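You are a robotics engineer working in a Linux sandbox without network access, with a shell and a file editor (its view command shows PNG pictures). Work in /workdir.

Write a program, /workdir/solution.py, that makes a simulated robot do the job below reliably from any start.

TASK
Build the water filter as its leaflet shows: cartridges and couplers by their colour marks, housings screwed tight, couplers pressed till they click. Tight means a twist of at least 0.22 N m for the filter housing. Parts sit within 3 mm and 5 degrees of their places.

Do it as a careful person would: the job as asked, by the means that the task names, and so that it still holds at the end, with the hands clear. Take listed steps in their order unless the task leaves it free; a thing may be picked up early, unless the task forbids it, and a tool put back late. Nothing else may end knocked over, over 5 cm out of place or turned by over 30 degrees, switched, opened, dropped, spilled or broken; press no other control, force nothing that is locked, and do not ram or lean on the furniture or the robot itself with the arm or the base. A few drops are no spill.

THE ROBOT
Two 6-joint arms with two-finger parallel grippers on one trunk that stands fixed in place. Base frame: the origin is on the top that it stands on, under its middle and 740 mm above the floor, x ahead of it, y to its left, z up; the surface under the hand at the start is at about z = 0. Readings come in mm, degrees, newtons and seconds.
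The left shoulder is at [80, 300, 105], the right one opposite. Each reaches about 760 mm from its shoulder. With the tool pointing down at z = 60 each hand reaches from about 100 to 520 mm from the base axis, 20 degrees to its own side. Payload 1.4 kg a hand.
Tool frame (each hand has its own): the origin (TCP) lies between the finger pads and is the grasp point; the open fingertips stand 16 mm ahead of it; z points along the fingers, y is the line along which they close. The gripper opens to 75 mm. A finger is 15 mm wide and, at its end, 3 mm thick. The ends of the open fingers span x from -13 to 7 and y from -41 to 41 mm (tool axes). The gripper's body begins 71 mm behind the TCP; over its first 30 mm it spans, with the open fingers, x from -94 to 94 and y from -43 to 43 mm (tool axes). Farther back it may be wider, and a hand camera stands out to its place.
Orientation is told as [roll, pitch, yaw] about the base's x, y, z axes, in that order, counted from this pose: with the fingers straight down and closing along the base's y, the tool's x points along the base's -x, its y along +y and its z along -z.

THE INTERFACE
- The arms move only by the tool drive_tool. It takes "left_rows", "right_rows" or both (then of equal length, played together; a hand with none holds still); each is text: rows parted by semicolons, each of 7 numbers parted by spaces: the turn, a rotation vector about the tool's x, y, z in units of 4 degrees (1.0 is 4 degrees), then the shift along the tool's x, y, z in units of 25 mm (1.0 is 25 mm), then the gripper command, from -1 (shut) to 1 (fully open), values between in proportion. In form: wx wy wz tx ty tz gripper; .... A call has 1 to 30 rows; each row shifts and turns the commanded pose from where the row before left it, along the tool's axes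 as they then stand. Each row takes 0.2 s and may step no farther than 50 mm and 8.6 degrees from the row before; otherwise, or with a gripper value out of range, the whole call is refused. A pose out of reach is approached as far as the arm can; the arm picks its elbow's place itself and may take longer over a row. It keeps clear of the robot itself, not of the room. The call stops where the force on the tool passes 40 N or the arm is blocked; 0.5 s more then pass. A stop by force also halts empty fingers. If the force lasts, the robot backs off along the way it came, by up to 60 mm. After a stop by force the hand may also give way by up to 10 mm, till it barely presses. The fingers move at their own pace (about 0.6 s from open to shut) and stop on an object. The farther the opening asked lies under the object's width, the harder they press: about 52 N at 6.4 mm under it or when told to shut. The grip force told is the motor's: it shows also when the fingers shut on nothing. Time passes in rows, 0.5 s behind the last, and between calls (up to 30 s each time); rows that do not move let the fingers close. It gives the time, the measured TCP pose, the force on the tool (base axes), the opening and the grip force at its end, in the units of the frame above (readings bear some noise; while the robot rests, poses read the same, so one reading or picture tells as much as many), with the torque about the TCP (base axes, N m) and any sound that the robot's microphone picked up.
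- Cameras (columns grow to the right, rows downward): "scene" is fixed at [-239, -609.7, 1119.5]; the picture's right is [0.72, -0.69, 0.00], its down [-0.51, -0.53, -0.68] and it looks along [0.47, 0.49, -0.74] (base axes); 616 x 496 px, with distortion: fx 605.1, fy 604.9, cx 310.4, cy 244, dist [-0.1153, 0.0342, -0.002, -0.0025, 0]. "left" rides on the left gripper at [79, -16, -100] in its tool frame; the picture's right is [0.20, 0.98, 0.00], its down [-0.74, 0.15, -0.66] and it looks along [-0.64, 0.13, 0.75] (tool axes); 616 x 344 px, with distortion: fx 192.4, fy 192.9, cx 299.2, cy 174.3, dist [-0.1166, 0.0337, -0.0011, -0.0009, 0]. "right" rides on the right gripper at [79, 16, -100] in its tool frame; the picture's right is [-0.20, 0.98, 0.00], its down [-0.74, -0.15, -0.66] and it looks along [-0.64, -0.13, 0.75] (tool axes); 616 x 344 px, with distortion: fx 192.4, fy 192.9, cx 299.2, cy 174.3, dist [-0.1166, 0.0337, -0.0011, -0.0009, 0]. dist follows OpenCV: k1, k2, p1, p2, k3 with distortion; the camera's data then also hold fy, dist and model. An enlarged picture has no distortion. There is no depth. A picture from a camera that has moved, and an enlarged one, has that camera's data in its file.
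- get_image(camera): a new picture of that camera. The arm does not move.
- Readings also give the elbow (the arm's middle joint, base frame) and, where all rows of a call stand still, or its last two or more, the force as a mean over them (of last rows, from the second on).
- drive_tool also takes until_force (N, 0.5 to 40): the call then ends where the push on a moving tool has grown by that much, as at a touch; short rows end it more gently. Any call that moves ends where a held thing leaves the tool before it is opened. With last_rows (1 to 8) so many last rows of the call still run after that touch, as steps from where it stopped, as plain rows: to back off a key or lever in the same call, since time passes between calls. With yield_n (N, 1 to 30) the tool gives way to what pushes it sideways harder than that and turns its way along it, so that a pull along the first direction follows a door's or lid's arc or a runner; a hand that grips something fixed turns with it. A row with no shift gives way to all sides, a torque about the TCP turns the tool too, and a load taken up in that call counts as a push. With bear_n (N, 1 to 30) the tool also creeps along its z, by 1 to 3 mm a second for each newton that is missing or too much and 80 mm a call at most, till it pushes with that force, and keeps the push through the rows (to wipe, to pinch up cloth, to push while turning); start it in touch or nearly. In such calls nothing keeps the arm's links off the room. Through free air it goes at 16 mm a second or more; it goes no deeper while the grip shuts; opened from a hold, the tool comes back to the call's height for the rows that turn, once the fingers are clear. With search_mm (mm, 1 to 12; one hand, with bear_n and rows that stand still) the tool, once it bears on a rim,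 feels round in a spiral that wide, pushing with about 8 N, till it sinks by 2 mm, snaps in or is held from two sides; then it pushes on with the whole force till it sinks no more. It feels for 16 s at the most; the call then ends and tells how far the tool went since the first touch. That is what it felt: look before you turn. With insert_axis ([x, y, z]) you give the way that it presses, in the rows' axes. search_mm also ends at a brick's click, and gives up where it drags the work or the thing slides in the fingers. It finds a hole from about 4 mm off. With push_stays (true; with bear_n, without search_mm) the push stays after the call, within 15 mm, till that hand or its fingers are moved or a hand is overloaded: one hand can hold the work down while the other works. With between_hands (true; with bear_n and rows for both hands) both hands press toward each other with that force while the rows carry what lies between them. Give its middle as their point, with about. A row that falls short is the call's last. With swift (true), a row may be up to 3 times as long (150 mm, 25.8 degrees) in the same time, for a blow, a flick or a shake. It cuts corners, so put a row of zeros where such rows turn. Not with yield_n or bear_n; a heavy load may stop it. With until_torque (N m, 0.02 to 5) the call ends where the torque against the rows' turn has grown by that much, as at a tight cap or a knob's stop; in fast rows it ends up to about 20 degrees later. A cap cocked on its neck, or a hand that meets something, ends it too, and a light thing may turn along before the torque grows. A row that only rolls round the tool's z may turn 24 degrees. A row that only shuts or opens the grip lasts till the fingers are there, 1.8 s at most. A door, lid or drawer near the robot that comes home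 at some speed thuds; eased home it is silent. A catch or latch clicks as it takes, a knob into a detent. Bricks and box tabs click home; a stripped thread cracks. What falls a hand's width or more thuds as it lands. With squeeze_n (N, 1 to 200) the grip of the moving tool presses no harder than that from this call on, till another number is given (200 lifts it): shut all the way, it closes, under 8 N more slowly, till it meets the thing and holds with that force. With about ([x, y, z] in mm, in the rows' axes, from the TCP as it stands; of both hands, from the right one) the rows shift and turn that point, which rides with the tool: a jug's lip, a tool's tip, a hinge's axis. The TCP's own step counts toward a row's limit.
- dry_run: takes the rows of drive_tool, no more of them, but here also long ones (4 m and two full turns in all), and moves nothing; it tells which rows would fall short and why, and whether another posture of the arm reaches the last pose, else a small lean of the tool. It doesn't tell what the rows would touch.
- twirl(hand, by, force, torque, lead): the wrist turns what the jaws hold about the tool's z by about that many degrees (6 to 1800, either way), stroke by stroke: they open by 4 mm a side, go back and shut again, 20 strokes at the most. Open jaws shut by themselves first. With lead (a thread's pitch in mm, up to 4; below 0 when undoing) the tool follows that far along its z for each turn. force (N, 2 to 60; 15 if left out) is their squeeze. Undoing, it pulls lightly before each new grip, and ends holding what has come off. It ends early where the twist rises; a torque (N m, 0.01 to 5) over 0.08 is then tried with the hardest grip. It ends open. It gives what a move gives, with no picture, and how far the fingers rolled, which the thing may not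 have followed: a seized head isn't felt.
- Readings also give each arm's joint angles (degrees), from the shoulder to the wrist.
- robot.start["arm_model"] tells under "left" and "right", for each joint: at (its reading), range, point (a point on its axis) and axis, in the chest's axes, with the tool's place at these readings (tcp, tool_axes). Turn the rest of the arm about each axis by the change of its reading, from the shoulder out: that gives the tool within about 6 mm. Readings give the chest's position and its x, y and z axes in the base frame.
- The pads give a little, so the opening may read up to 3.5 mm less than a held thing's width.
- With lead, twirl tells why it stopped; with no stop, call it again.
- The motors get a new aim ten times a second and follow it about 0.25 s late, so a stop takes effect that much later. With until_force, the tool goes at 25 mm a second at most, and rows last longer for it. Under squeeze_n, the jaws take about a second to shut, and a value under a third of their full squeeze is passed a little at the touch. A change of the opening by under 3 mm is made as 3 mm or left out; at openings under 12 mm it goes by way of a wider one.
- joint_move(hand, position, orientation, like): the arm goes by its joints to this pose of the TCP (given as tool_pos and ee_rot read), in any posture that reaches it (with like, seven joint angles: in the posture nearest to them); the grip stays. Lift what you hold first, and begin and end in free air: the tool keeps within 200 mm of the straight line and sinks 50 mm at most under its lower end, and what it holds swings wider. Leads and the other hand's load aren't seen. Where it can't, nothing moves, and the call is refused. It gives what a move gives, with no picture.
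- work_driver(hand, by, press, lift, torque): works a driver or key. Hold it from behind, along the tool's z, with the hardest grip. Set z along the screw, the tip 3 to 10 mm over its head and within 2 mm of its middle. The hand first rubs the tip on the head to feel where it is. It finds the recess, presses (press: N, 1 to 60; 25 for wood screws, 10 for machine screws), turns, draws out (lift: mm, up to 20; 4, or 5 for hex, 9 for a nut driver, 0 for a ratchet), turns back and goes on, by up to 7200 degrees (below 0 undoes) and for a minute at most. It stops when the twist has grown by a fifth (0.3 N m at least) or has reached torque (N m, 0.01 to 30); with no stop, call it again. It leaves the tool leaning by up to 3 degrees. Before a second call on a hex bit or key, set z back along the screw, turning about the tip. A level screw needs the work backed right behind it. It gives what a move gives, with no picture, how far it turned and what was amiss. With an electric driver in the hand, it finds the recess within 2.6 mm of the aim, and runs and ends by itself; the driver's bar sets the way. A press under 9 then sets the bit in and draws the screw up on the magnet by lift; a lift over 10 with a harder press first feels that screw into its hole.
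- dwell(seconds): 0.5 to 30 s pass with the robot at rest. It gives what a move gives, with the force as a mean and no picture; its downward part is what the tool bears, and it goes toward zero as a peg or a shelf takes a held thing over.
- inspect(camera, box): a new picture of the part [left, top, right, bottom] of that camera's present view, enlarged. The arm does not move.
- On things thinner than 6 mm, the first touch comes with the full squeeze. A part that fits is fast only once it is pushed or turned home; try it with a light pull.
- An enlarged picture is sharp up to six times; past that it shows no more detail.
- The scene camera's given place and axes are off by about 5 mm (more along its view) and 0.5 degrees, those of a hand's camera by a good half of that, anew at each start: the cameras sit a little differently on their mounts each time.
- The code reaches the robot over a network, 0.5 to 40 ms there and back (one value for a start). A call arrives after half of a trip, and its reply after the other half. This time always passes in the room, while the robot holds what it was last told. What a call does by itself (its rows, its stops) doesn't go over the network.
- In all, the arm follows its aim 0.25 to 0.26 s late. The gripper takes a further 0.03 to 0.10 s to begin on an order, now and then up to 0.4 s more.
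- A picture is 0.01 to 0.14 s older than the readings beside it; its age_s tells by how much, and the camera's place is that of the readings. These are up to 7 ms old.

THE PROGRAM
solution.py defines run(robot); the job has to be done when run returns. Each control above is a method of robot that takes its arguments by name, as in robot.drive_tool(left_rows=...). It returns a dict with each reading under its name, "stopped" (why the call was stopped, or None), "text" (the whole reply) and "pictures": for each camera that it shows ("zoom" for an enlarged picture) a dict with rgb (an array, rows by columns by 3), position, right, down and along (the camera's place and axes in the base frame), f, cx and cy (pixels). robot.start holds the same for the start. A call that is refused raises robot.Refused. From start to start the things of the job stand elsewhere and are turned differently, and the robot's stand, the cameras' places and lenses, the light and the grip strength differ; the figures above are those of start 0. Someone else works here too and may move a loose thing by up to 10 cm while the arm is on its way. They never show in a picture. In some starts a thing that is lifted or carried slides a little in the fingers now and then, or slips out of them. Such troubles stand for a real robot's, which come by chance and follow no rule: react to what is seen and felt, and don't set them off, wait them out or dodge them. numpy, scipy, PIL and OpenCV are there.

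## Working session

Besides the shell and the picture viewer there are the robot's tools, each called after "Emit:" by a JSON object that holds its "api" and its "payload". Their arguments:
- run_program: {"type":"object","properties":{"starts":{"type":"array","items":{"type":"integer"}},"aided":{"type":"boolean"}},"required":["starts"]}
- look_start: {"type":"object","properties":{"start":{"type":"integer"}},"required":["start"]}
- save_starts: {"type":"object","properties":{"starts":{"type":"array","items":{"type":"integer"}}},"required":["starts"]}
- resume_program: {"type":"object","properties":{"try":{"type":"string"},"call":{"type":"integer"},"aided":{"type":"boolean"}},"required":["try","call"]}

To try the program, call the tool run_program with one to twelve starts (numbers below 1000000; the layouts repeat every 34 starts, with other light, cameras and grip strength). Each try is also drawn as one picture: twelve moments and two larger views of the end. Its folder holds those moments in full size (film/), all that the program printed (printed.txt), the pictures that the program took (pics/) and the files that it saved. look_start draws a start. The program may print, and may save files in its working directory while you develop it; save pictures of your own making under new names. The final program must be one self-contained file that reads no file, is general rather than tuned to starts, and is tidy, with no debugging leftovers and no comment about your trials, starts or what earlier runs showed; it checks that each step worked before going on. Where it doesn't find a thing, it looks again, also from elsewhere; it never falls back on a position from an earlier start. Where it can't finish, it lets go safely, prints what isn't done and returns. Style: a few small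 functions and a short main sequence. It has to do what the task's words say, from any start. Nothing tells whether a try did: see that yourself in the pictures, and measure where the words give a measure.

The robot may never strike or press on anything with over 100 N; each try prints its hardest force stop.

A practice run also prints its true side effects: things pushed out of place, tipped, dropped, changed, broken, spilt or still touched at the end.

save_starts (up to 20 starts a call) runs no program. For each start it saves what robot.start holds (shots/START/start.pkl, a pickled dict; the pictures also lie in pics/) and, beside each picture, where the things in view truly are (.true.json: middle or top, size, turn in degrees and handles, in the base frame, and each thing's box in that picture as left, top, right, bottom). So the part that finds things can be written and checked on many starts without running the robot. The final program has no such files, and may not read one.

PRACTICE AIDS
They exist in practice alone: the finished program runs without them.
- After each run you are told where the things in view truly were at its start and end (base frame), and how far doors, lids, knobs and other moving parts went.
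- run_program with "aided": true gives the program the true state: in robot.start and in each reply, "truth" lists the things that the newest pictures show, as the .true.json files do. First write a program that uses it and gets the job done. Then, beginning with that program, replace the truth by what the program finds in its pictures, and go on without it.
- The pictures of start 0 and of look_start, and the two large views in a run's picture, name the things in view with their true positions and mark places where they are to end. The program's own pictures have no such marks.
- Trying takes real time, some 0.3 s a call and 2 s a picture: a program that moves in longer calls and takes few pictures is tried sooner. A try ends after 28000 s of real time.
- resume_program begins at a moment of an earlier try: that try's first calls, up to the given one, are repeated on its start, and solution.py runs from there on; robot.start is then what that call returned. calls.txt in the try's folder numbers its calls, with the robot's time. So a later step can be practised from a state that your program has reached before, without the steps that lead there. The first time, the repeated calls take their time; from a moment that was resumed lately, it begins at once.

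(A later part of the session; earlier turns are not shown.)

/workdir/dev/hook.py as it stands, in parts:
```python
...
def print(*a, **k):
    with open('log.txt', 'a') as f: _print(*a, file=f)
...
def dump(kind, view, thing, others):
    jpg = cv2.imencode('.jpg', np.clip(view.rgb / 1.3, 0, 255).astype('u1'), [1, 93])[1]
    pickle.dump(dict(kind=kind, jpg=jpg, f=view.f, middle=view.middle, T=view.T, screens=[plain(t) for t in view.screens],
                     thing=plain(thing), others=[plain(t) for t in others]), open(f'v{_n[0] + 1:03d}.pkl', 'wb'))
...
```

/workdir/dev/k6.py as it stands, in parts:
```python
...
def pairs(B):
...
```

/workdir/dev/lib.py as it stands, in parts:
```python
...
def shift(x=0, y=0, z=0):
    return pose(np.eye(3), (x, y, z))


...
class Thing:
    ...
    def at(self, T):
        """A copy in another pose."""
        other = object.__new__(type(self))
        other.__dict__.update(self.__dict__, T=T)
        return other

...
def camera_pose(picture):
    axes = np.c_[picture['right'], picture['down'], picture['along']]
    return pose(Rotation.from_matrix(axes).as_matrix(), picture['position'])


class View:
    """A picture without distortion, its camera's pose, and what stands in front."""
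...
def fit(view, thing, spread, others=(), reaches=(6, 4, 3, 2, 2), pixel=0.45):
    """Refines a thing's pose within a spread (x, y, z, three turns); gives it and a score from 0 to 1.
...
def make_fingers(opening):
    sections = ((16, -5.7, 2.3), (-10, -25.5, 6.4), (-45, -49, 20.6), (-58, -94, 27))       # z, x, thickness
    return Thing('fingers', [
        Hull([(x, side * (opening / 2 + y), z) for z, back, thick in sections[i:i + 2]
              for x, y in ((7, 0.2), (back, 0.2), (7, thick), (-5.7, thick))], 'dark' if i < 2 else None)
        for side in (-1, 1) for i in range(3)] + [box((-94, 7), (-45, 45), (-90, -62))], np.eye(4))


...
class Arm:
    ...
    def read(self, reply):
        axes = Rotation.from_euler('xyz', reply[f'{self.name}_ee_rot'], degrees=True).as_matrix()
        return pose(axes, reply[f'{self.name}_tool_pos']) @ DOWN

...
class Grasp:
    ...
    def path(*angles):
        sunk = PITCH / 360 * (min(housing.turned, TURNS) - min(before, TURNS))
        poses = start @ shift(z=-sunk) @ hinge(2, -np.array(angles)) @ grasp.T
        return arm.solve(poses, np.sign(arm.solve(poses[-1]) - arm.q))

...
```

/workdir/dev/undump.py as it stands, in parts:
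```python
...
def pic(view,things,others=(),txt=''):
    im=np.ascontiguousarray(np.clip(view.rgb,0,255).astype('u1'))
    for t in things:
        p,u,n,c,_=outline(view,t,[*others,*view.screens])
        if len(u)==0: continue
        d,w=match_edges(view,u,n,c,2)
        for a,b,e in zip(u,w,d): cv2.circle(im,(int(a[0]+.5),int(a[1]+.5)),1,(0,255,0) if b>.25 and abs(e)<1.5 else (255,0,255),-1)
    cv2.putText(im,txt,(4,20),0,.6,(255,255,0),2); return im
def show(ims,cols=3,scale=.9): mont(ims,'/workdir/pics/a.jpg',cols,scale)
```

```bash
cd /workdir; python - <<'E'
import glob,re,numpy as np
np.set_printoptions(precision=2,suppress=True,linewidth=200)
R=[];N=[];F=[];M=[]
for f in sorted(glob.glob('runs/0[456]*_start*/log.txt')):
    for m in re.finditer(r'^(left|right) (\[\[.*\]\]) \[(.*)\]',open(f).read(),re.M):
        v=np.array(m[3].split(),float)
        if v.any() and int(f[5:8])>=44: R.append(v);N.append(f[5:-8]+m[1]);e=np.array(eval(m[2]));F.append(e[3]);M.append(e[0])
R=np.array(R);F=np.array(F);M=np.array(M)
print('flange mean',F.mean(0),'std',F.std(0)); print('mount mean',M.mean(0),'std',M.std(0)); print('sum std',(F[:,:3]+R).std(0))
print([round(np.corrcoef(R[:,k],F[:,k])[0,1],2) for k in range(3)])
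for i in np.argsort(-np.linalg.norm(F[:,:3]-np.median(F[:,:3],0),axis=1))[:12]: print(N[i],R[i],F[i])
E
cat > dev/t5.py <<'E'
from state import *
from PIL import Image
run=sys.argv[1]; side=sys.argv[2]
def load(f):
    d=json.load(open(f)); rgb=np.array(Image.open(f[:-4]+'png').convert('RGB')); return d,rgb
print(json.load(open(f'/workdir/runs/{run}/pics/058_zoom.json')))
E
cd dev; python t5.py 060_start124 left; sed -n 45,48p ../runs/060_start124/calls.txt
```

```text
flange mean [-0.44  0.24 -1.65 -0.03 -0.09 -0.03] std [0.94 0.85 1.52 0.19 0.21 0.68]
mount mean [ 0.56 -0.12 -3.25  0.02 -1.11  0.01] std [10.27  6.12  3.02  0.32  0.59  0.16]
sum std [2.58 1.89 3.13]
[np.float64(-0.1), np.float64(-0.14), np.float64(-0.17)]
060_start124left [ 4.86  1.67 -9.75] [-6.6  4.6 10.2 -0.2  0.1 -0.2]
045_start31left [ 2.   -1.35  2.01] [ 2.4 -0.3 -5.  -0.  -0.6 -0.5]
045_start23left [ 2.33  1.62 -3.09] [ 1.6  2.2 -4.8  0.1 -0.1  0.8]
045_start33right [ 0.7  -2.56 -7.76] [ 2.2  0.9 -4.8  0.1 -0.3  0.6]
044_start3left [ 1.32  0.76 -5.82] [ 2.  -2.  -4.2 -0.3 -0.3 -1.4]
045_start0right [ 2.24  0.25 -1.47] [ 2.8 -1.5 -0.1 -0.4  0.2 -1.1]
045_start7left [-1.71  1.14  2.99] [-1.3  0.5  1.7  0.2  0.  -0.2]
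045_start33left [ 3.19  1.26 -2.77] [ 0.8  0.7 -4.7  0.1  0.2  0.3]
045_start16left [-3.8  -1.82  1.29] [ 1.5 -0.6 -3.9  0.3 -0.3 -1.3]
044_start2right [-0.87 -2.55  5.97] [ 0.1  2.3 -3.9 -0.  -0.3  0.4]
045_start13left [-1.68  1.94  1.2 ] [-0.9  0.8  1.3 -0.1  0.3 -0.3]
044_start5right [1.22 0.48 3.63] [ 0.1  0.1 -4.5 -0.1 -0.3 -0.2]
{'position': [171.2, 178.7, 261.9], 'right': [0.5694, 0.822, -0.0053], 'down': [0.2879, -0.1934, 0.938], 'along': [0.77, -0.5356, -0.3468], 'f': 586.1, 'cx': 311.4, 'cy': 173.9, 'age_s': 0.047}
45 89.1 s dwell
46 89.1 s inspect
47 89.6 s inspect
48 95.6 s drive_tool
```

```bash
cd /workdir; cat > dev/t5.py <<'E'
from state import *
from PIL import Image
def finger_views(run):
    """views of the fingers in the tool's axes, by hand"""
    s=int(run.split('start')[1]); st=pickle.load(open(f'/workdir/runs/{run}/s01.pkl','rb')); out={0:[],1:[]}
    prev=None
    for f in sorted(glob.glob(f'/workdir/runs/{run}/pics/*_zoom.json')):
        d=json.load(open(f))
        if prev and d['position']==prev['position'] and d['position'][2]<800 and int(f.split('/')[-1].split('_')[0])<260: yield f,d,st
        prev=d
for f,d,st in finger_views(sys.argv[1]): print(f[-14:],d)
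E
cd dev; python t5.py 060_start124; python - <<'E'
import sys; sys.path.insert(0,'/workdir/dev')
from state import *
from PIL import Image
ims=[np.array(Image.open(f'/workdir/runs/060_start124/pics/{k}_zoom.png').convert('RGB')) for k in ('058','064','070')]
show(ims,2,1.0)
E
```

```text
/058_zoom.json {'position': [171.2, 178.7, 261.9], 'right': [0.5694, 0.822, -0.0053], 'down': [0.2879, -0.1934, 0.938], 'along': [0.77, -0.5356, -0.3468], 'f': 586.1, 'cx': 311.4, 'cy': 173.9, 'age_s': 0.047}
/064_zoom.json {'position': [256.1, 138.8, 342.4], 'right': [-0.4752, -0.1244, -0.871], 'down': [0.1146, 0.9728, -0.2014], 'along': [0.8724, -0.1955, -0.4481], 'f': 579.7, 'cx': 324.5, 'cy': 175.4, 'age_s': 0.041}
/070_zoom.json {'position': [255.3, -45.2, 426.9], 'right': [-0.808, 0.3035, -0.505], 'down': [0.1281, 0.9272, 0.3521], 'along': [0.5751, 0.2198, -0.788], 'f': 586.1, 'cx': 309.8, 'cy': 183.4, 'age_s': 0.051}
```

View /workdir/pics/a.jpg

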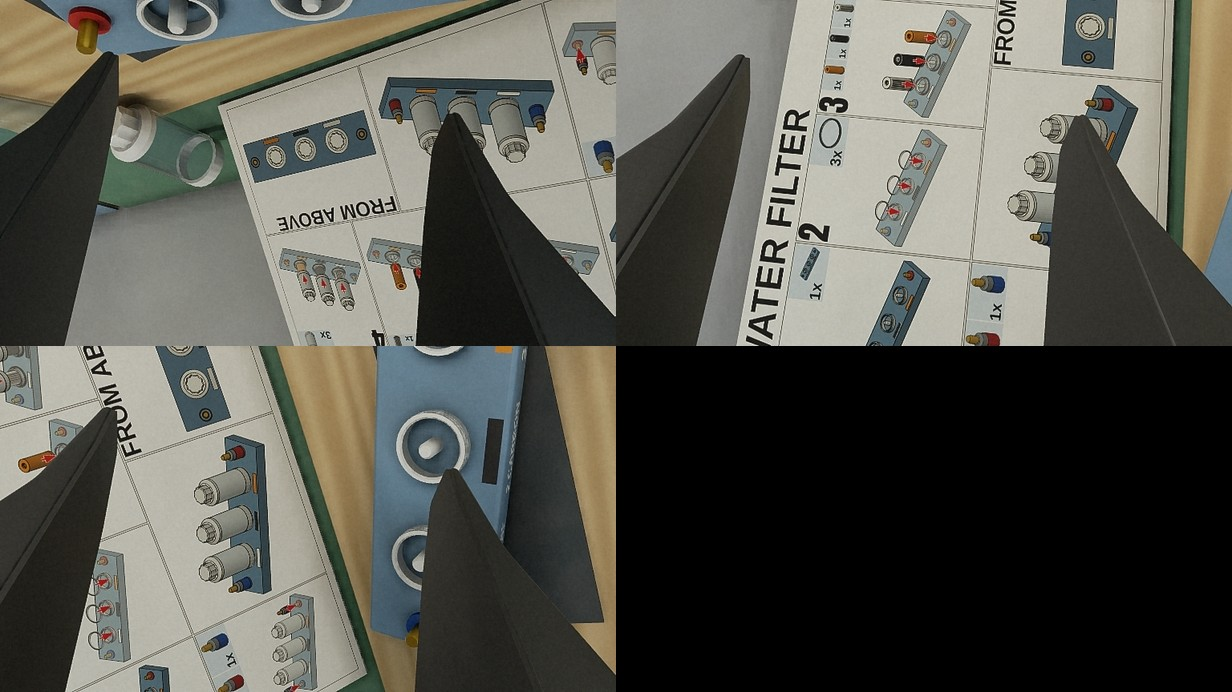

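```bash
cd /workdir; cat > dev/fv.py <<'E'
from state import *
from PIL import Image
def finger_views(run):
    """views of the fingers in the tool's axes, by hand"""
    d0=f'/workdir/runs/{run}'; st=pickle.load(open(d0+'/s01.pkl','rb')); out={0:[],1:[]}; prev=None; pairs=[]
    for f in sorted(glob.glob(d0+'/pics/???_zoom.json')):
        d=json.load(open(f))
        if prev and d['position']==prev['position'] and d['position'][2]<800 and len(pairs)<6: pairs.append((prev,d,f))
        prev=d
    dumps=[x for x in (pickle.load(open(f,'rb')) for f in sorted(glob.glob(d0+'/v0[0-7]*.pkl'))) if x['thing'][0]=='base' and x['screens'] and x['screens'][0][0]=='fingers']
    for k,(p,d,f) in enumerate(pairs):
        x=[x for x in dumps if abs(x['f']-p['f'])<.06 and abs(x['middle']-(p['cx'],p['cy'])).max()<.06]
        if not x: continue
        x=x[0]; _,op,T=x['screens'][0]; rel=inv(T)@x['T']@inv(camera_pose(p))@camera_pose(d); a=int(k>2)
        rgb=np.array(Image.open(f[:-4]+'png').convert('RGB'))
        out[a].append((np.uint8(rgb),st['arms'][a][7],d['f'],(d['cx'],d['cy']),rel,op))
    return [(f'{run}{"LR"[a]}',v,st['arms'][a][1][:3,3],st['arms'][a][0][3]) for a,v in out.items() if v]
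def mk(v): return View(np.float32(v[0]*v[1]),*v[2:5]), make_fingers(v[5])
if __name__=='__main__':
    D=[]
    for d in sorted(glob.glob('/workdir/runs/0[456]*_start*/s01.pkl')):
        run=d.split('/')[-2]
        if int(run[:3]) in (49,51,53,57,60): D+=finger_views(run)
    print(len(D)); pickle.dump(D,open('/workdir/dev/fv.pkl','wb'))
E
cd dev; python fv.py; cat > t6.py <<'E'
from fv import *
D=pickle.load(open('fv.pkl','rb')); ims=[]
for name,vs,lens,fl in D:
    if name=='060_start124L':
        for v in vs:
            view,F=mk(v); t,s=fit(view,F,(3,3,3,.1,.1,.1),(),(28,20,14,10,7,5,3,3),.1); print(t.T[:3,3].round(1),round(s,2),v[5],v[4][:3,3].round(1))
            ims+=[pic(view,[F]),pic(view,[t])]
show(ims,2,.9)
E
python t6.py
```

```text
46
[-3.7 -3.   8. ] 0.3 75.0 [  79.4  -16.5 -100.2]
[-5.5 -1.3  9.8] 0.39 75.0 [  78.9  -15.8 -100.6]
[-4.9 -1.7  9.8] 0.25 75.0 [  78.9  -16.  -100.3]
```

View /workdir/pics/a.jpg

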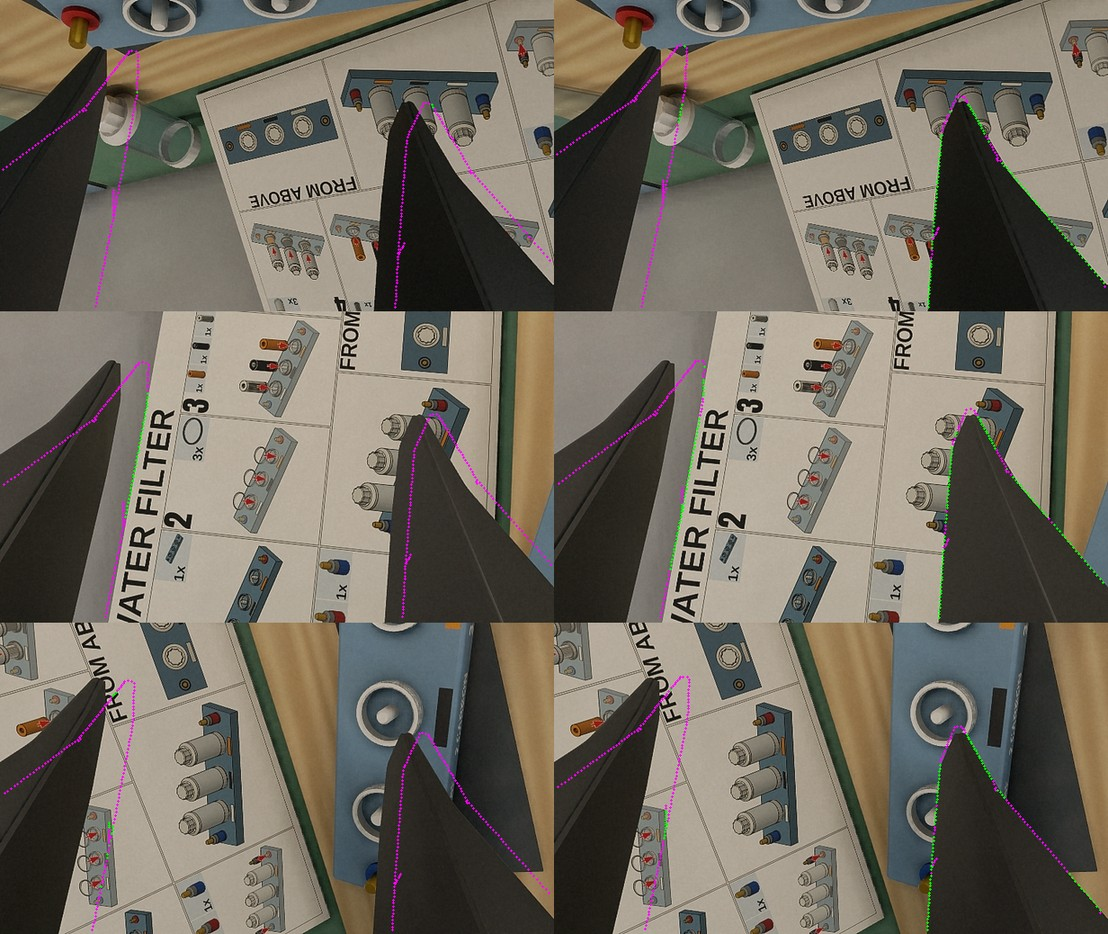

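```bash
cd /workdir/dev; cat > t6.py <<'E'
from fv import *
import time
D=pickle.load(open('fv.pkl','rb')); t0=time.time(); S=[]
def off(view,F,pre=np.eye(4)):
    starts=[F.at(pre@shift(x,y,x)) for x in (-4,0,4) for y in (-6,0,6)]
    t,s=max((fit(view,st,(5,5,5,.1,.1,.1),(),(28,20,14,10,7,5,3,3),.1) for st in starts),key=lambda f:f[1])
    return t.T[:3,3],s
for name,vs,lens,fl in D:
    r=[off(*mk(v)) for v in vs]; P=np.array([x[0] for x in r]); s=np.array([x[1] for x in r]); S+=list(s)
    far=[off(*mk(vs[0]),shift(*P[0]+d))[0]-P[0] for d in ((6,9,3),(-7,-9,2))]
    d=-np.median(P,0)-lens
    if norm(d)>.5 or s.min()<.6 or np.ptp(P,axis=0).max()>1.2 or abs(np.array(far)).max()>1: print(name,'new',-np.median(P,0).round(1),'d',d.round(1),'ptp',np.ptp(P,axis=0).round(1),s.round(2),abs(np.array(far)).max().round(1))
print(np.percentile(S,[0,5,50,95]).round(2),time.time()-t0)
E
python t6.py
```

```text
049_start11L new [ 3.  -1.3 -0.4] d [-0.4  0.  -0. ] ptp [0.8 2.  3.6] [0.59 0.44 0.59] 0.0
049_start14L new [ 1.9  1.1 -2.1] d [ 1.4  0.1 -0.8] ptp [2.9 0.2 1.5] [0.58 0.53] 0.0
049_start15L new [-0.1 -1.6 -1.9] d [ 1.   1.6 -1.4] ptp [2.1 3.3 3.4] [0.56 0.6 ] 0.0
049_start18L new [-3.7 -1.5  6.2] d [-0.4  0.4 -0.2] ptp [0.8 0.9 0.7] [0.55 0.41] 0.0
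049_start19L new [-2.7  0.7 -2.8] d [0.6 0.5 0. ] ptp [0. 0. 0.] [0.61] 0.0
049_start22L new [-1.8 -1.6  2.1] d [-0.3 -1.3  4.1] ptp [0.3 2.4 4.4] [0.59 0.61 0.51] 0.0
049_start25L new [2.2 0.4 0.3] d [0.8 0.2 0. ] ptp [1.9 0.9 4.5] [0.46 0.55 0.63] 0.0
049_start9L new [0.7 0.2 1.4] d [3.3 0.  0.4] ptp [0. 0. 0.] [0.58] 0.0
051_start41L new [ 0.3  0.1 -1.6] d [-1.8 -1.5  1.5] ptp [3.5 2.1 1.6] [0.57 0.57 0.54] 0.0
051_start46L new [ 0.9  1.3 -1. ] d [-0.   2.5 -1.5] ptp [0.2 5.  3. ] [0.56 0.59] 0.0
051_start47L new [-4.   1.1  5.2] d [ 0.4 -0.5 -0.4] ptp [6.7 3.1 7.6] [0.55 0.55 0.61] 0.0
051_start50L new [-2.1 -0.9 -0.6] d [-0.  -0.6 -0. ] ptp [0.9 1.2 3.4] [0.58 0.58 0.56] 0.0
051_start50R new [-2.4 -0.6  3.5] d [-0.   0.7  0.1] ptp [0. 0. 0.] [0.48] 0.0
051_start61L new [-2.  -2.7  0.5] d [ 0.  -0.2 -0. ] ptp [0. 0. 0.] [0.58] 0.0
051_start63L new [-0.6  0.9  1.8] d [0.1 0.1 0. ] ptp [0.2 0.1 0.1] [0.52 0.55] 0.0
051_start64L new [ 3.3  2.4 -4.8] d [ 5.2  3.1 -5.2] ptp [6.2 4.5 5.8] [0.51 0.61 0.57] 0.0
051_start65L new [ 1.3  1.  -2.1] d [ 0.  -0.1 -0. ] ptp [1.5 3.8 3.3] [0.58 0.57 0.61] 0.0
051_start66L new [ 2.8  1.9 -1.2] d [ 3.2  1.5 -5.7] ptp [0. 0. 0.] [0.58] 0.0
051_start67L new [-1.4  0.3  2.8] d [-3.1 -0.2  1.5] ptp [3.4 1.3 1.7] [0.56 0.58 0.53] 0.0
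053_start100L new [ 3.  -0.  -1.3] d [0.5 0.2 3.8] ptp [1.  1.2 7.2] [0.6  0.54] 0.0
053_start101L new [0.1 0.5 0.9] d [ 0.5 -1.9 -1. ] ptp [1.3 3.3 1.9] [0.47 0.53] 0.0
053_start38L new [ 0.9  0.9 -3.5] d [-0.1 -0.9 -0.9] ptp [0.8 1.7 1.8] [0.59 0.56] 0.0
053_start45L new [-1.8 -0.9  1.4] d [ 1.6  0.1 -4.2] ptp [3.1 0.3 8.4] [0.53 0.48] 0.0
053_start69L new [ 1.5 -2.4 -1. ] d [ 0.2 -0.1 -0. ] ptp [0.5 0.5 0.2] [0.57 0.57] 0.0
053_start71L new [1.9 0.8 0.6] d [ 3.2 -0.6 -6.3] ptp [0. 0. 0.] [0.57] 0.0
053_start75L new [-2.9  2.8  1.4] d [-0.8  1.3 -0.1] ptp [0.5 2.1 0.5] [0.54 0.45] 0.0
053_start91L new [ 2.  -0.6  1.1] d [ 0.5 -2.5  0.1] ptp [1.5 3.4 0.4] [0.58 0.55 0.6 ] 0.0
053_start98L new [ 2.6 -2.2 -4. ] d [ 0.2 -0.  -0. ] ptp [0. 0. 0.] [0.59] 0.0
057_start104L new [-0.5 -1.   0.8] d [ 2.3 -2.9 -0.6] ptp [4.7 6.  1.2] [0.58 0.57] 0.0
057_start107L new [ 5.9  0.3 -6.1] d [-0.7 -0.2 -0. ] ptp [3.7 3.  5.8] [0.55 0.57 0.59] 0.0
057_start111L new [1.  1.2 1.9] d [-0.1  0.1  0.2] ptp [0.7 0.5 4. ] [0.54 0.52 0.53] 0.0
057_start115L new [-2.7 -1.3  1.3] d [-3.7 -5.2  3.5] ptp [0. 0. 0.] [0.5] 0.0
057_start116L new [ 3.4 -0.4  0.4] d [-1.7  0.3  3.1] ptp [4.1 2.2 5.7] [0.48 0.53] 0.0
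057_start118L new [ 1.5 -1.  -3.1] d [0.  0.2 0. ] ptp [2.6 2.6 1.9] [0.54 0.54 0.58] 0.0
057_start120L new [-2.  -0.8  3. ] d [-0.  -1.1  0. ] ptp [3.2 1.6 2.4] [0.56 0.41 0.5 ] 0.0
057_start120R new [ 0.9 -0.1  1.4] d [-0.   0.7  0.3] ptp [0. 0. 0.] [0.55] 0.0
057_start130L new [ 3.4 -0.5 -2.4] d [ 2.2 -2.4  0.6] ptp [0. 0. 0.] [0.56] 0.0
060_start117L new [-0.2 -0.8  0.9] d [-0.  -0.1 -1.3] ptp [0.5 0.8 1.6] [0.59 0.6  0.61] 0.0
060_start119L new [ 0.4 -2.4 -2.5] d [0.2 0.4 0.2] ptp [0. 0. 0.] [0.5] 0.0
060_start122L new [ 1.5 -1.3 -1.8] d [-0.6 -0.5 -1.6] ptp [1.  2.8 2.9] [0.54 0.62] 0.0
060_start124L new [-2.3  6.3  2.7] d [-7.1  4.7 12.5] ptp [0.4 0.9 0.5] [0.57 0.55 0.47] 0.0
060_start129L new [ 3.1  1.  -3.2] d [-0.1  0.  -0.4] ptp [0. 0. 0.] [0.57] 0.0
060_start149L new [ 3.1 -0.3 -0.4] d [0. 0. 0.] ptp [0.8 0.6 0.3] [0.57 0.59 0.55] 0.0
060_start149R new [-2.2  2.4  5.2] d [-0.5 -0.9  0.1] ptp [1.  1.7 0.9] [0.46 0.49] 0.0
060_start154L new [-2.7  2.8  0.7] d [ 0.   0.  -0.1] ptp [0.6 0.1 0.2] [0.59 0.44] 0.0
[0.41 0.46 0.56 0.61] 80.890869140625
```

```bash
cd /workdir/dev; sed -i 's/; a=int(k>2)/; a=int(rel[1,3]>0)/' fv.py; python fv.py; sed -i 's/s.min()<.6/s.min()<.42/' t6.py; python t6.py
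```

```text
70
049_start11L new [ 3.2 -1.8 -0.5] d [-0.2 -0.5 -0.1] ptp [0.4 1.  0.1] [0.59 0.44] 0.0
049_start11R new [ 2.6 -0.3  3.1] d [-0.  -0.9  0. ] ptp [0. 0. 0.] [0.58] 0.1
049_start14R new [ 3.4  1.2 -2.8] d [ 0.  -1.4 -0. ] ptp [0. 0. 0.] [0.53] 0.0
049_start15R new [ 0.9  0.1 -3.6] d [0.2 0.4 0.4] ptp [0. 0. 0.] [0.59] 0.0
049_start18L new [-3.7 -1.5  6.2] d [-0.4  0.4 -0.2] ptp [0.8 0.9 0.7] [0.55 0.41] 0.0
049_start19L new [-2.7  0.7 -2.8] d [0.6 0.5 0. ] ptp [0. 0. 0.] [0.61] 0.0
049_start22L new [-2.1 -0.2 -2. ] d [-0.6  0.1 -0. ] ptp [0. 0. 0.] [0.59] 0.0
049_start25R new [ 3.3  1.1 -4.1] d [ 1.1  0.  -0. ] ptp [0. 0. 0.] [0.59] 0.0
049_start9R new [0.7 0.2 1.4] d [ 1.6 -0.  -0. ] ptp [0. 0. 0.] [0.6] 0.0
051_start41R new [-0.5 -0.2 -1.5] d [-0.2  0.1  0.1] ptp [1.8 0.6 0.1] [0.58 0.55] 0.0
051_start46R new [ 1.1  3.8 -2.4] d [0.  0.5 0.5] ptp [0. 0. 0.] [0.59] 0.0
051_start47R new [ 2.4 -1.1 -1.7] d [ 0.   0.7 -0.3] ptp [0. 0. 0.] [0.61] 0.0
051_start50R new [-1.9 -0.9  3.1] d [ 0.5  0.3 -0.3] ptp [1.  0.7 0.8] [0.56 0.48] 0.0
051_start64R new [ 3.9  3.1 -5.1] d [ 0.6  0.7 -0. ] ptp [1.2 1.4 0.6] [0.61 0.57] 0.0
051_start66R new [ 2.8  1.9 -1.2] d [ 0.5 -0.   0.1] ptp [0. 0. 0.] [0.54] 0.0
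051_start67R new [-1.4  0.9  3. ] d [-0.  -0.6  0.1] ptp [0.1 1.3 0.2] [0.58 0.51] 0.0
053_start100R new [3.5 0.6 2.4] d [ 0.3 -0.7  0.2] ptp [0. 0. 0.] [0.54] 0.0
053_start38R new [ 1.3  0.  -4.5] d [-2.6 -0.  -0.2] ptp [0. 0. 0.] [0.56] 0.0
053_start45R new [-0.2 -0.8 -3. ] d [-0.6  0.2 -0.1] ptp [0. 0. 0.] [0.55] 0.0
053_start75L new [-3.2  1.8  1.7] d [-1.1  0.3  0.2] ptp [0. 0. 0.] [0.54] 0.0
053_start75R new [-2.6  3.9  1.2] d [ 0.   0.8 -0.3] ptp [0. 0. 0.] [0.46] 0.0
053_start91L new [2.  1.9 1. ] d [0.5 0.  0. ] ptp [0. 0. 0.] [0.58] 0.0
053_start91R new [ 1.6 -1.1  1.2] d [ 0.1  0.4 -0. ] ptp [1.5 0.9 0.3] [0.54 0.6 ] 0.0
057_start107R new [ 2.9 -2.5 -0.4] d [ 1.1 -0.  -0. ] ptp [0. 0. 0.] [0.59] 0.0
057_start115R new [-2.7 -1.3  1.3] d [-1.9 -0.6 -0.1] ptp [0. 0. 0.] [0.5] 0.0
057_start116L new [ 5.4 -1.5 -2.4] d [ 0.3 -0.8  0.2] ptp [0. 0. 0.] [0.48] 0.0
057_start116R new [1.4 0.7 3.3] d [ 1.6 -0.4  0.1] ptp [0. 0. 0.] [0.58] 0.0
057_start120L new [-2.2 -0.   3.1] d [-0.1 -0.3  0.1] ptp [0.3 1.6 0.3] [0.56 0.41] 0.0
057_start130R new [ 3.4 -0.5 -2.4] d [ 0.1 -0.9  0.1] ptp [0. 0. 0.] [0.56] 0.0
060_start117L new [-0.2 -0.2  2.3] d [-0.   0.6  0. ] ptp [0. 0. 0.] [0.59] 0.0
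060_start122L new [ 1.   0.1 -0.4] d [-1.1  0.9 -0.2] ptp [0. 0. 0.] [0.54] 0.0
060_start122R new [ 2.  -2.7 -3.3] d [ 1.  -0.3  0. ] ptp [0. 0. 0.] [0.62] 0.0
060_start124L new [-2.3  6.3  2.7] d [-7.1  4.7 12.5] ptp [0.4 0.9 0.5] [0.57 0.55 0.47] 0.0
060_start149R new [-2.2  2.4  5.2] d [-0.5 -0.9  0.1] ptp [1.  1.7 0.9] [0.46 0.49] 0.0
[0.41 0.46 0.56 0.61] 91.19336676597595
```

```bash
cd /workdir; ls; wc -l src/*; diff -r src src_060 && echo same; cat tools/build.sh; cat src/4_arm.py
```

```text
dev
old
pics
runs
shots
solution.py
src
src_053
src_060
src_old2
src_old3
src_old4
start0
tools
  236 src/1_geometry.py
   87 src/2_things.py
  222 src/3_vision.py
  346 src/4_arm.py
  302 src/5_bench.py
  231 src/6_plan.py
  253 src/7_moves.py
  151 src/8_job.py
 1828 total
same
#!/bin/bash
cd /workdir; cat src/*.py "$@" > solution.py; cat src/*.py > dev/lib.py
# ---------------------------------------------------------- arms and cameras

LOW = np.array([-148, -88, 2, -88, 2, -118])
HIGH = np.array([173, 118, 175, 88, 178, 118])
FRICTION = np.array([0.45, 1.25, 1.1, 1.1, 1.0, 0.9])     # how far a moving joint trails its aim
SCATTER = np.array([0.12, 0.2, 0.2, 0.17, 0.13, 0.15])    # and how unsure that is
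STIFFNESS = np.radians([80, 80, 80, 10, 10, 10])          # N m per degree
SUBSETS = np.array(list(itertools.product((0, 1), repeat=6))[1:])
ALOFT = np.array([-10, -5, 40, 30, 90, 0.0])              # in these an arm swings clear of everything
DOWN = np.diag([-1.0, 1, -1, 1])
OPEN, EMPTY = 75, 1.5                                     # openings of the fingers
UPPER_ARM, WHOLE_ARM = 5, 16                              # how many balls fill them
FINGER = np.array([(4, 1, 14, 2), (-3, 1, 14, 2), (4, 2, 6, 3), (-10, 2, 6, 3), (3, 3, -4, 4), (-8, 3, -4, 4),
                   (-19, 2, -5, 4), (1, 4, -16, 7), (-12, 4, -16, 7), (-26, 3, -16, 6), (-2, 7, -32, 10),
                   (-20, 6, -32, 9), (-37, 4, -32, 7), (-5, 12, -52, 15), (-30, 10, -52, 14), (-55, 7, -52, 12),
                   (-80, 6, -62, 12)], float)                # balls: x, y, z, radius


def hinge(axis, angle):
    """Poses turned about a coordinate axis."""
    T, i, j = np.tile(np.eye(4), np.shape(angle) + (1, 1)), (axis + 1) % 3, (axis + 2) % 3
    T[..., i, i] = T[..., j, j] = np.cos(np.radians(angle))
    T[..., j, i] = np.sin(np.radians(angle))
    T[..., i, j] = -T[..., j, i]
    return T


def links(side, q):
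    """Poses of the six links and the tool."""
    q = np.moveaxis(q, -1, 0)
    return list(itertools.accumulate([
        shift(60, 300 * side, 105) @ hinge(2, -side * q[0]), shift(20) @ hinge(1, q[1]), shift(z=264) @ hinge(1, q[2]),
        shift(-60, 0, 245) @ hinge(1, q[3]), shift(z=74) @ hinge(0, side * (90 - q[4])), hinge(2, -side * q[5]),
        shift(44, 0, 166)], np.matmul))


def joints(side, T):
    """Joint angles for tool poses; NaN where there are none."""
    x, y, z, _ = np.moveaxis(T @ (-44, 0, -166, 1) - (60, 300 * side, 105, 0), -1, 0)
    swing = np.arctan2(y, x)
    R = hinge(2, -np.degrees(swing)) @ T
    pitch = np.arctan2(R[..., 0, 2], R[..., 2, 2])
    out, up, forearm = np.hypot(x, y) - 20 - 74 * np.sin(pitch), z - 74 * np.cos(pitch), np.hypot(60, 245)
    cosine = (out ** 2 + up ** 2 - 264 ** 2 - forearm ** 2) / (2 * 264 * forearm)
    bend = np.arccos(np.where(abs(cosine) < 1, cosine, np.nan))
    shoulder = np.arctan2(out, up) - np.arctan2(forearm * np.sin(bend), 264 + forearm * np.cos(bend))
    elbow = bend + np.arctan2(60, 245)
    wrist = ((pitch - shoulder - elbow + np.pi) % (2 * np.pi) - np.pi,
             np.pi / 2 + side * np.arcsin(R[..., 1, 2].clip(-1, 1)), -side * np.arctan2(R[..., 1, 0], R[..., 1, 1]))
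    return np.degrees(np.stack([-side * swing, shoulder, elbow, *wrist], -1))


def leeway(q):
    """Degrees left to the nearest joint limit or a stretched elbow; negative out of reach."""
    return np.nan_to_num(np.minimum(np.minimum(q - LOW, HIGH - q).min(-1), (q[..., 2] - 24) / 2), nan=-1)


def moved(T, balls):
    """Balls (x, y, z, radius) carried by one pose or by many."""
    centres = balls[:, :3] @ np.swapaxes(T[..., :3, :3], -1, -2) + T[..., None, :3, 3]
    return np.concatenate([centres, np.broadcast_to(balls[:, 3:], centres[..., :1].shape)], -1)


def finger_balls(opening):
    return np.vstack([(FINGER + (0, opening / 2, 0, 0)) * (1, side, 1, 1) for side in (-1, 1)])


def make_fingers(opening):
    sections = ((16, -5.7, 2.3), (-10, -25.5, 6.4), (-45, -49, 20.6), (-58, -94, 27))       # z, x, thickness
    return Thing('fingers', [
        Hull([(x, side * (opening / 2 + y), z) for z, back, thick in sections[i:i + 2]
              for x, y in ((7, 0.2), (back, 0.2), (7, thick), (-5.7, thick))], 'dark' if i < 2 else None)
        for side in (-1, 1) for i in range(3)] + [box((-94, 7), (-45, 45), (-90, -62))], np.eye(4))


class Camera:
    """Takes enlarged pictures; fix turns the camera's reported place into its true one."""

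    def __init__(self, robot, name):
        self.robot, self.name, self.lens = robot, name, robot.start['pictures'][name]
        self.size = np.array(self.lens['rgb'].shape[1::-1])
        self.T, self.fix, self.gain = camera_pose(self.lens), np.eye(4), colour_gain(self.lens['rgb'])

    def pixels(self, points, T=None):
        local = moved(inv(self.fix @ self.T if T is None else T), np.c_[points, np.zeros(len(points))])
        flat = local[..., :2] / np.maximum(local[..., 2:3], 1)
        square = np.minimum((flat ** 2).sum(-1, keepdims=True), 4)
        k1, k2 = self.lens['dist'][:2]
        return flat * (1 + k1 * square + k2 * square ** 2) * self.lens['f'] + (self.lens['cx'], self.lens['cy'])

    def covers(self, points, T=None):
        pixels = self.pixels(points, T)
        return ((pixels > 4) & (pixels < self.size - 4)).all(-1)

    def look(self, points, margin, screens=()):
        """A view of the points and of a margin around them."""
        pixels = self.pixels((points[:, None] + margin * np.vstack([np.eye(3), -np.eye(3)])).reshape(-1, 3))
        low, high = np.clip([pixels.min(0), pixels.max(0)], 0, self.size)
        half = np.maximum(high - low, self.size / 6) / 2
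        middle = np.clip((low + high) / 2, half, self.size - half)
        box = np.rint([*middle - half, *middle + half]).astype(int).tolist()
        picture = self.robot.inspect(camera=self.name, box=box)['pictures']['zoom']
        return View(np.float32(picture['rgb'] * self.gain), picture['f'], (picture['cx'], picture['cy']),
                    self.fix @ camera_pose(picture), screens)


class Arm:
    """One arm. Joint angles are as read; poses are true ones, as far as it is calibrated."""

    def __init__(self, robot, name, side):
        self.robot, self.name, self.side, self.camera = robot, name, side, Camera(robot, name)
        self.errors = np.zeros((4, 6))              # of the mount, the joints, their backlash, the flange
        self.lens = np.eye(4)                       # error of the camera's place on the hand
        self.lag = np.array([-FRICTION, FRICTION])  # when moving down, and up
        self.work = None                            # the part that the hand went to last
        self.aim, self.width = joints(side, self.read(robot.start)), OPEN
        self.q, self.play = self.aim, np.zeros(6)
        self.held, self.hold = None, None           # a part, and its pose in the tool's axes
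        self.grasp, self.source = None, None        # how it was meant to be held, and the pose it was taken from
        self.parked, self.awkward = False, []       # the latter: joint angles at which something went wrong
        self.mount = inv(self.read(robot.start)) @ self.camera.T
        self.palm = np.array([(x, y, -84, 17) for x in (-80, -55, -30, -5) for y in (-30, 0, 30)]
                             + [(-44, 0, z, 36) for z in (-112, -138)] + [(-44, 0, -166, 44)]
                             + [(x, -side * x / 5.3, -122, 15) for x in (5, 30, 55)] + [(85, -16 * side, -112, 23)])
        self.note(robot.start)

    def read(self, reply):
        axes = Rotation.from_euler('xyz', reply[f'{self.name}_ee_rot'], degrees=True).as_matrix()
        return pose(axes, reply[f'{self.name}_tool_pos']) @ DOWN

    def note(self, reply):
        reading = self.read(reply)
        rounded, exact = np.delete(reply[f'{self.name}_joint angles'], 2), joints(self.side, reading)
        before, self.q = self.q, exact if norm(exact - rounded) < 1 else rounded
        self.reply, self.opening = reply, reply[f'{self.name}_opening']
        if self.work and self.work.kind == 'coupler' and re.search('heard:.*(snap|click)', reply['text']):
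            self.work.fast = True
        for sign in ((self.q - before) / 0.2, 2 * (self.aim - self.q) / FRICTION):
            self.play = np.where(abs(sign) > 1, np.sign(sign), self.play)       # the side that the backlash is on
        self.T = self.pose(self.q, self.play)
        self.camera.T, self.camera.fix = reading @ self.mount, self.T @ self.lens @ inv(reading)

    def foot(self, error):
        return around((60, 300 * self.side, 105), twist(error))

    def pose(self, q, play=0, errors=None):
        mount, offsets, backlash, flange = self.errors if errors is None else errors
        return self.foot(mount) @ links(self.side, q + offsets + backlash * play)[-1] @ twist(flange)

    def solve(self, T, play=0):
        mount, offsets, backlash, flange = self.errors
        return joints(self.side, inv(self.foot(mount)) @ T @ inv(twist(flange))) - offsets - backlash * play

    def adjust(self, samples, seen):
        """Fits the errors to views (joints, play, pose from the hand) of a known pose; gives the misfit."""
        usual = np.array([(12, 12, 6, 1.5, 1.5, 2), [3] * 6, [0.3] * 6, (5, 5, 5, 2, 2, 2)])

        def misfit(x):
            gaps = [gap(self.pose(q, play, x.reshape(4, 6) * usual) @ self.lens @ T, seen) for q, play, T in samples]
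            return np.r_[np.ravel(gaps * np.array([1, 1, 1, 4, 4, 4])), x]

        result = least_squares(misfit, (self.errors / usual).ravel(), loss='soft_l1', f_scale=2)
        self.errors = result.x.reshape(4, 6) * usual
        self.note(self.reply)
        return np.median(norm(result.fun[:-24].reshape(-1, 6)[:, :3], axis=1))

    def finger_offset(self):
        """Where the hand's camera sees the fingers, from where they should be."""
        fingers = make_fingers(self.opening)
        view = self.camera.look(apply(self.T, fingers.points[fingers.points[:, 2] > -20]), 14).within(self.T)
        view.screens = []
        return fit(view, fingers, (3, 3, 3, 0.1, 0.1, 0.1), (), (28, 20, 14, 10, 7, 5, 3, 3), 0.1)[0].T[:3, 3]

    def balls(self, q, opening, loaded=False):
        """Balls that fill the arm and its hand, and with loaded what that holds."""
        upper, fore, wrist = self.foot(self.errors[0]) @ np.array(links(self.side, q + self.errors[1])[1:4])
        load = [moved(self.hold, self.held.balls)] if loaded and self.held else []
        return np.concatenate([
            moved(self.pose(q), np.vstack([finger_balls(opening), self.palm, *load])),
            moved(wrist, np.array([(0, 0, 0, 46), (0, 0, 37, 42), (-38, 0, 70, 39), (-70, 0, 68, 42)])),
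            moved(fore, np.array([(-15, 0, 0, 55)] + [(-60, 0, z, 40) for z in range(20, 221, 40)])),
            moved(upper, np.array([(0, 0, z, 48) for z in range(48, 241, 48)]))], -2)

    @property
    def body(self):
        return Thing(f'{self.name} arm', [Balls(self.balls(self.q, self.opening))], np.eye(4))

    def look(self, points, margin):
        self.note(self.robot.dwell(seconds=0.5))
        return self.camera.look(points, margin, [make_fingers(self.opening).at(self.T)])

    def rows(self, aims):
        """The rows that lead through these joint aims, and the aim after each."""
        path = [self.aim]
        for aim in np.clip(aims, LOW, HIGH):
            step = gap(*links(self.side, np.array([path[-1], aim]))[-1])
            path += list(np.linspace(path[-1], aim, int(max(norm(step[:3]) / 44, norm(step[3:]) / 7.6)) + 2)[1:])
        poses = links(self.side, np.array(path))[-1]
        steps = [gap(np.eye(4), step) for step in inv(poses[:-1]) @ poses[1:]]
        grip = 2 * self.width / OPEN - 1
        return [' '.join(f'{v:.4f}' for v in (*s[3:] / 4, *s[:3] / 25, grip)) for s in steps], path[1:]

    def send(self, aims, give=5, **options):
        """Plays the aims; gives why it was stopped, if it was. A joint may give way by so many degrees."""
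        rows, path = self.rows(aims)
        for i in range(0, len(rows), 30):
            reply = self.robot.drive_tool(**{f'{self.name}_rows': ';'.join(rows[i:i + 30])}, **options)
            self.aim = path[i:i + 30][-1]
            self.note(reply)
            if stopped := reply['stopped']:
                self.aim = self.q
                if 'left the tool' in stopped and not self.held:        # it was only brushed, or is fixed
                    rest = path[i + int(re.search(r'\d+|$', stopped)[0] or 1):]
                    return self.send(rest, give, **options) if rest else None
                return stopped
            if abs(self.aim - self.q).max() > give:
                self.awkward.append(self.q)
                self.jump(self.q)
                return 'it fell short'

    def jump(self, q):
        """Goes by the joints; this also makes the robot's aim known again."""
        T = links(self.side, q)[-1] @ DOWN
        angles = Rotation.from_matrix(T[:3, :3]).as_euler('xyz', degrees=True)
        self.aim = q
        self.note(self.robot.joint_move(hand=self.name, position=T[:3, 3].tolist(), orientation=angles.tolist(),
                                        like=np.insert(q, 2, 0).tolist()))

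    def resync(self):
        """The robot's aim drifts a little over many rows; this sets it anew."""
        with contextlib.suppress(self.robot.Refused):
            self.jump(self.aim)

    def rise(self):
        """Lifts the hand from where it starts to above the things."""
        goal = around(self.T[:3, 3], turn(y=-22)) @ self.T
        self.send(self.solve(np.array(line(self.T, shift(z=120) @ goal, 8))))
        self.resync()

    def follow(self, path, **options):
        """Runs along joint angles, each joint led by as much as friction holds it back."""
        reached, lead, aims = self.q, self.aim - self.q, []
        for q in path:
            moving = abs(q - reached) > 0.05
            lead = np.where(moving, np.where(q > reached, self.lag[1], self.lag[0]), lead)
            reached = np.where(moving, q, reached)
            aims.append(reached + lead)
        return self.send(aims, **options)

    def sweep(self, path):
        """A quick move through free air."""
        poses = self.pose(path)
        steps = np.array([gap(a, b) for a, b in zip(poses, poses[1:])])
        clock = np.r_[0, np.cumsum(np.maximum(norm(steps[:, :3], axis=1) / 32, norm(steps[:, 3:], axis=1) / 6))]
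        times = clock[-1] * np.sin(np.linspace(0, np.pi / 2, int(clock[-1] * 1.3) + 4)[1:]) ** 1.5
        self.check(self.follow(np.array([np.interp(times, clock, angles) for angles in path.T]).T, give=10))
        self.resync()

    def swing(self, q):
        """Turns about the shoulder with the arm drawn in."""
        corners = np.array([self.q, (self.q[0], *ALOFT[1:]), (q[0], *ALOFT[1:]), q])
        self.sweep(np.linspace(corners[:-1], corners[1:], 10, axis=1).reshape(-1, 6))

    def glide(self, T, step=12, **options):
        """A straight move that slows down at its end; gives why it was stopped."""
        way = gap(self.T, T)
        count = int(max(norm(way[:3]), 4 * norm(way[3:])) / step * 1.4) + 3
        shares = np.sin(np.linspace(0, np.pi / 2, count + 1)[1:])
        poses = [around(self.T[:3, 3], twist(way * share)) @ self.T for share in shares]
        path = self.solve(np.array(poses), np.sign(self.solve(T) - self.q))
        if leeway(path).min() < 0:
            raise Trouble(f'out of reach of the {self.name} arm')
        return self.follow(path, **options)

    def settle(self, T, within=0.8, point=(0, 0, 0), tries=8, height=0.35):
        """Brings the tool to a pose, and above all a point that rides with it; gives how far off it was.

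        An error in height counts with that weight. Joints stick and slip, so each try
        moves only those that do more good than harm."""
        def miss(A):
            return gap(A @ shift(*point), T @ shift(*point)) * (1, 1, height, 0.45, 0.45, 0.3)

        if (before := norm(miss(self.T))) > 6:
            self.check(self.glide(T))
            self.relax()
        lag, least = self.lag.copy(), np.inf
        for _ in range(tries):
            if (least := min(least, norm(error := miss(self.T)))) < within:
                break
            if norm(error) > least + 4:         # it touches something, which spoils the joints' lags
                self.lag = lag
                self.check(self.glide(T))
                self.relax()
                break
            J = np.array([error - miss(A) for A in self.pose(self.q + np.eye(6), self.play)]).T
            steps = np.linalg.pinv(J * SUBSETS[:, None]) @ error
            costs = ((steps @ J.T - error) ** 2).sum(1) + SUBSETS @ ((J * SCATTER) ** 2).sum(0)
            self.nudge(steps[costs.argmin()] * SUBSETS[costs.argmin()])
        return before

    def nudge(self, step):
        """Turns joints by a little, with a run-up, and learns how far they trail their aims."""
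        moving, up, joint, goal = step != 0, (step > 0).astype(int), np.arange(6), self.q + step
        rest = goal + self.lag.mean(0)
        run_up = np.where(moving & (abs(step) < 0.5), goal - 0.5 * np.sign(step) + self.lag[1 - up, joint], rest - step)
        aim = np.where(moving, goal + self.lag[up, joint], rest)
        self.check(self.send([run_up, *np.linspace(run_up, aim, 4), aim, rest]))
        self.lag[up, joint] += moving * (goal - self.q - 0.5 * np.clip(goal - self.q, -0.6, 0.6))
        self.lag = np.clip(self.lag, np.outer((-3, -0.3), FRICTION), np.outer((0.3, 3), FRICTION))

    def relax(self):
        """Stays where it is, without pushing."""
        self.send(np.linspace(self.aim, self.q + self.lag.mean(0), 3)[1:], give=20)

    def yielding(self, q):
        """How far each joint gives way to an upward push of 1 N on the tool."""
        return np.degrees((self.pose(q + 0.01 * np.eye(6)) - self.pose(q))[:, 2, 3] / 10) / STIFFNESS

    def felt(self, reading):
        return np.array(self.reply[f'{self.name}_{reading}'])

    def tipped(self, q, height):
        """Joint angles that raise the tool by the shoulder alone, which keeps it from wandering aside."""
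        step = np.eye(6)[1]
        return q + step * height / (self.pose(q + step) - self.pose(q))[2, 3]

    def above(self, T, height):
        return self.pose(self.tipped(self.solve(T), height))

    def dip(self, depth, **options):
        return self.follow(np.linspace(self.q, self.tipped(self.q, -depth), int(abs(depth) / 2) + 3)[1:], **options)

    def withdraw(self, T):
        """Goes straight toward a pose, as well as the joints allow."""
        path = np.clip(self.solve(np.array(line(self.T, T, 8))), LOW + 1, HIGH - 1)
        self.check(self.follow(path[leeway(path) > 0]))

    def check(self, stopped):
        if stopped:
            raise Trouble(f'the {self.name} arm was stopped: {stopped}')

    def grip(self, width, squeeze=200):
        self.width = width
        self.send([self.aim] * 3, squeeze_n=squeeze)
```

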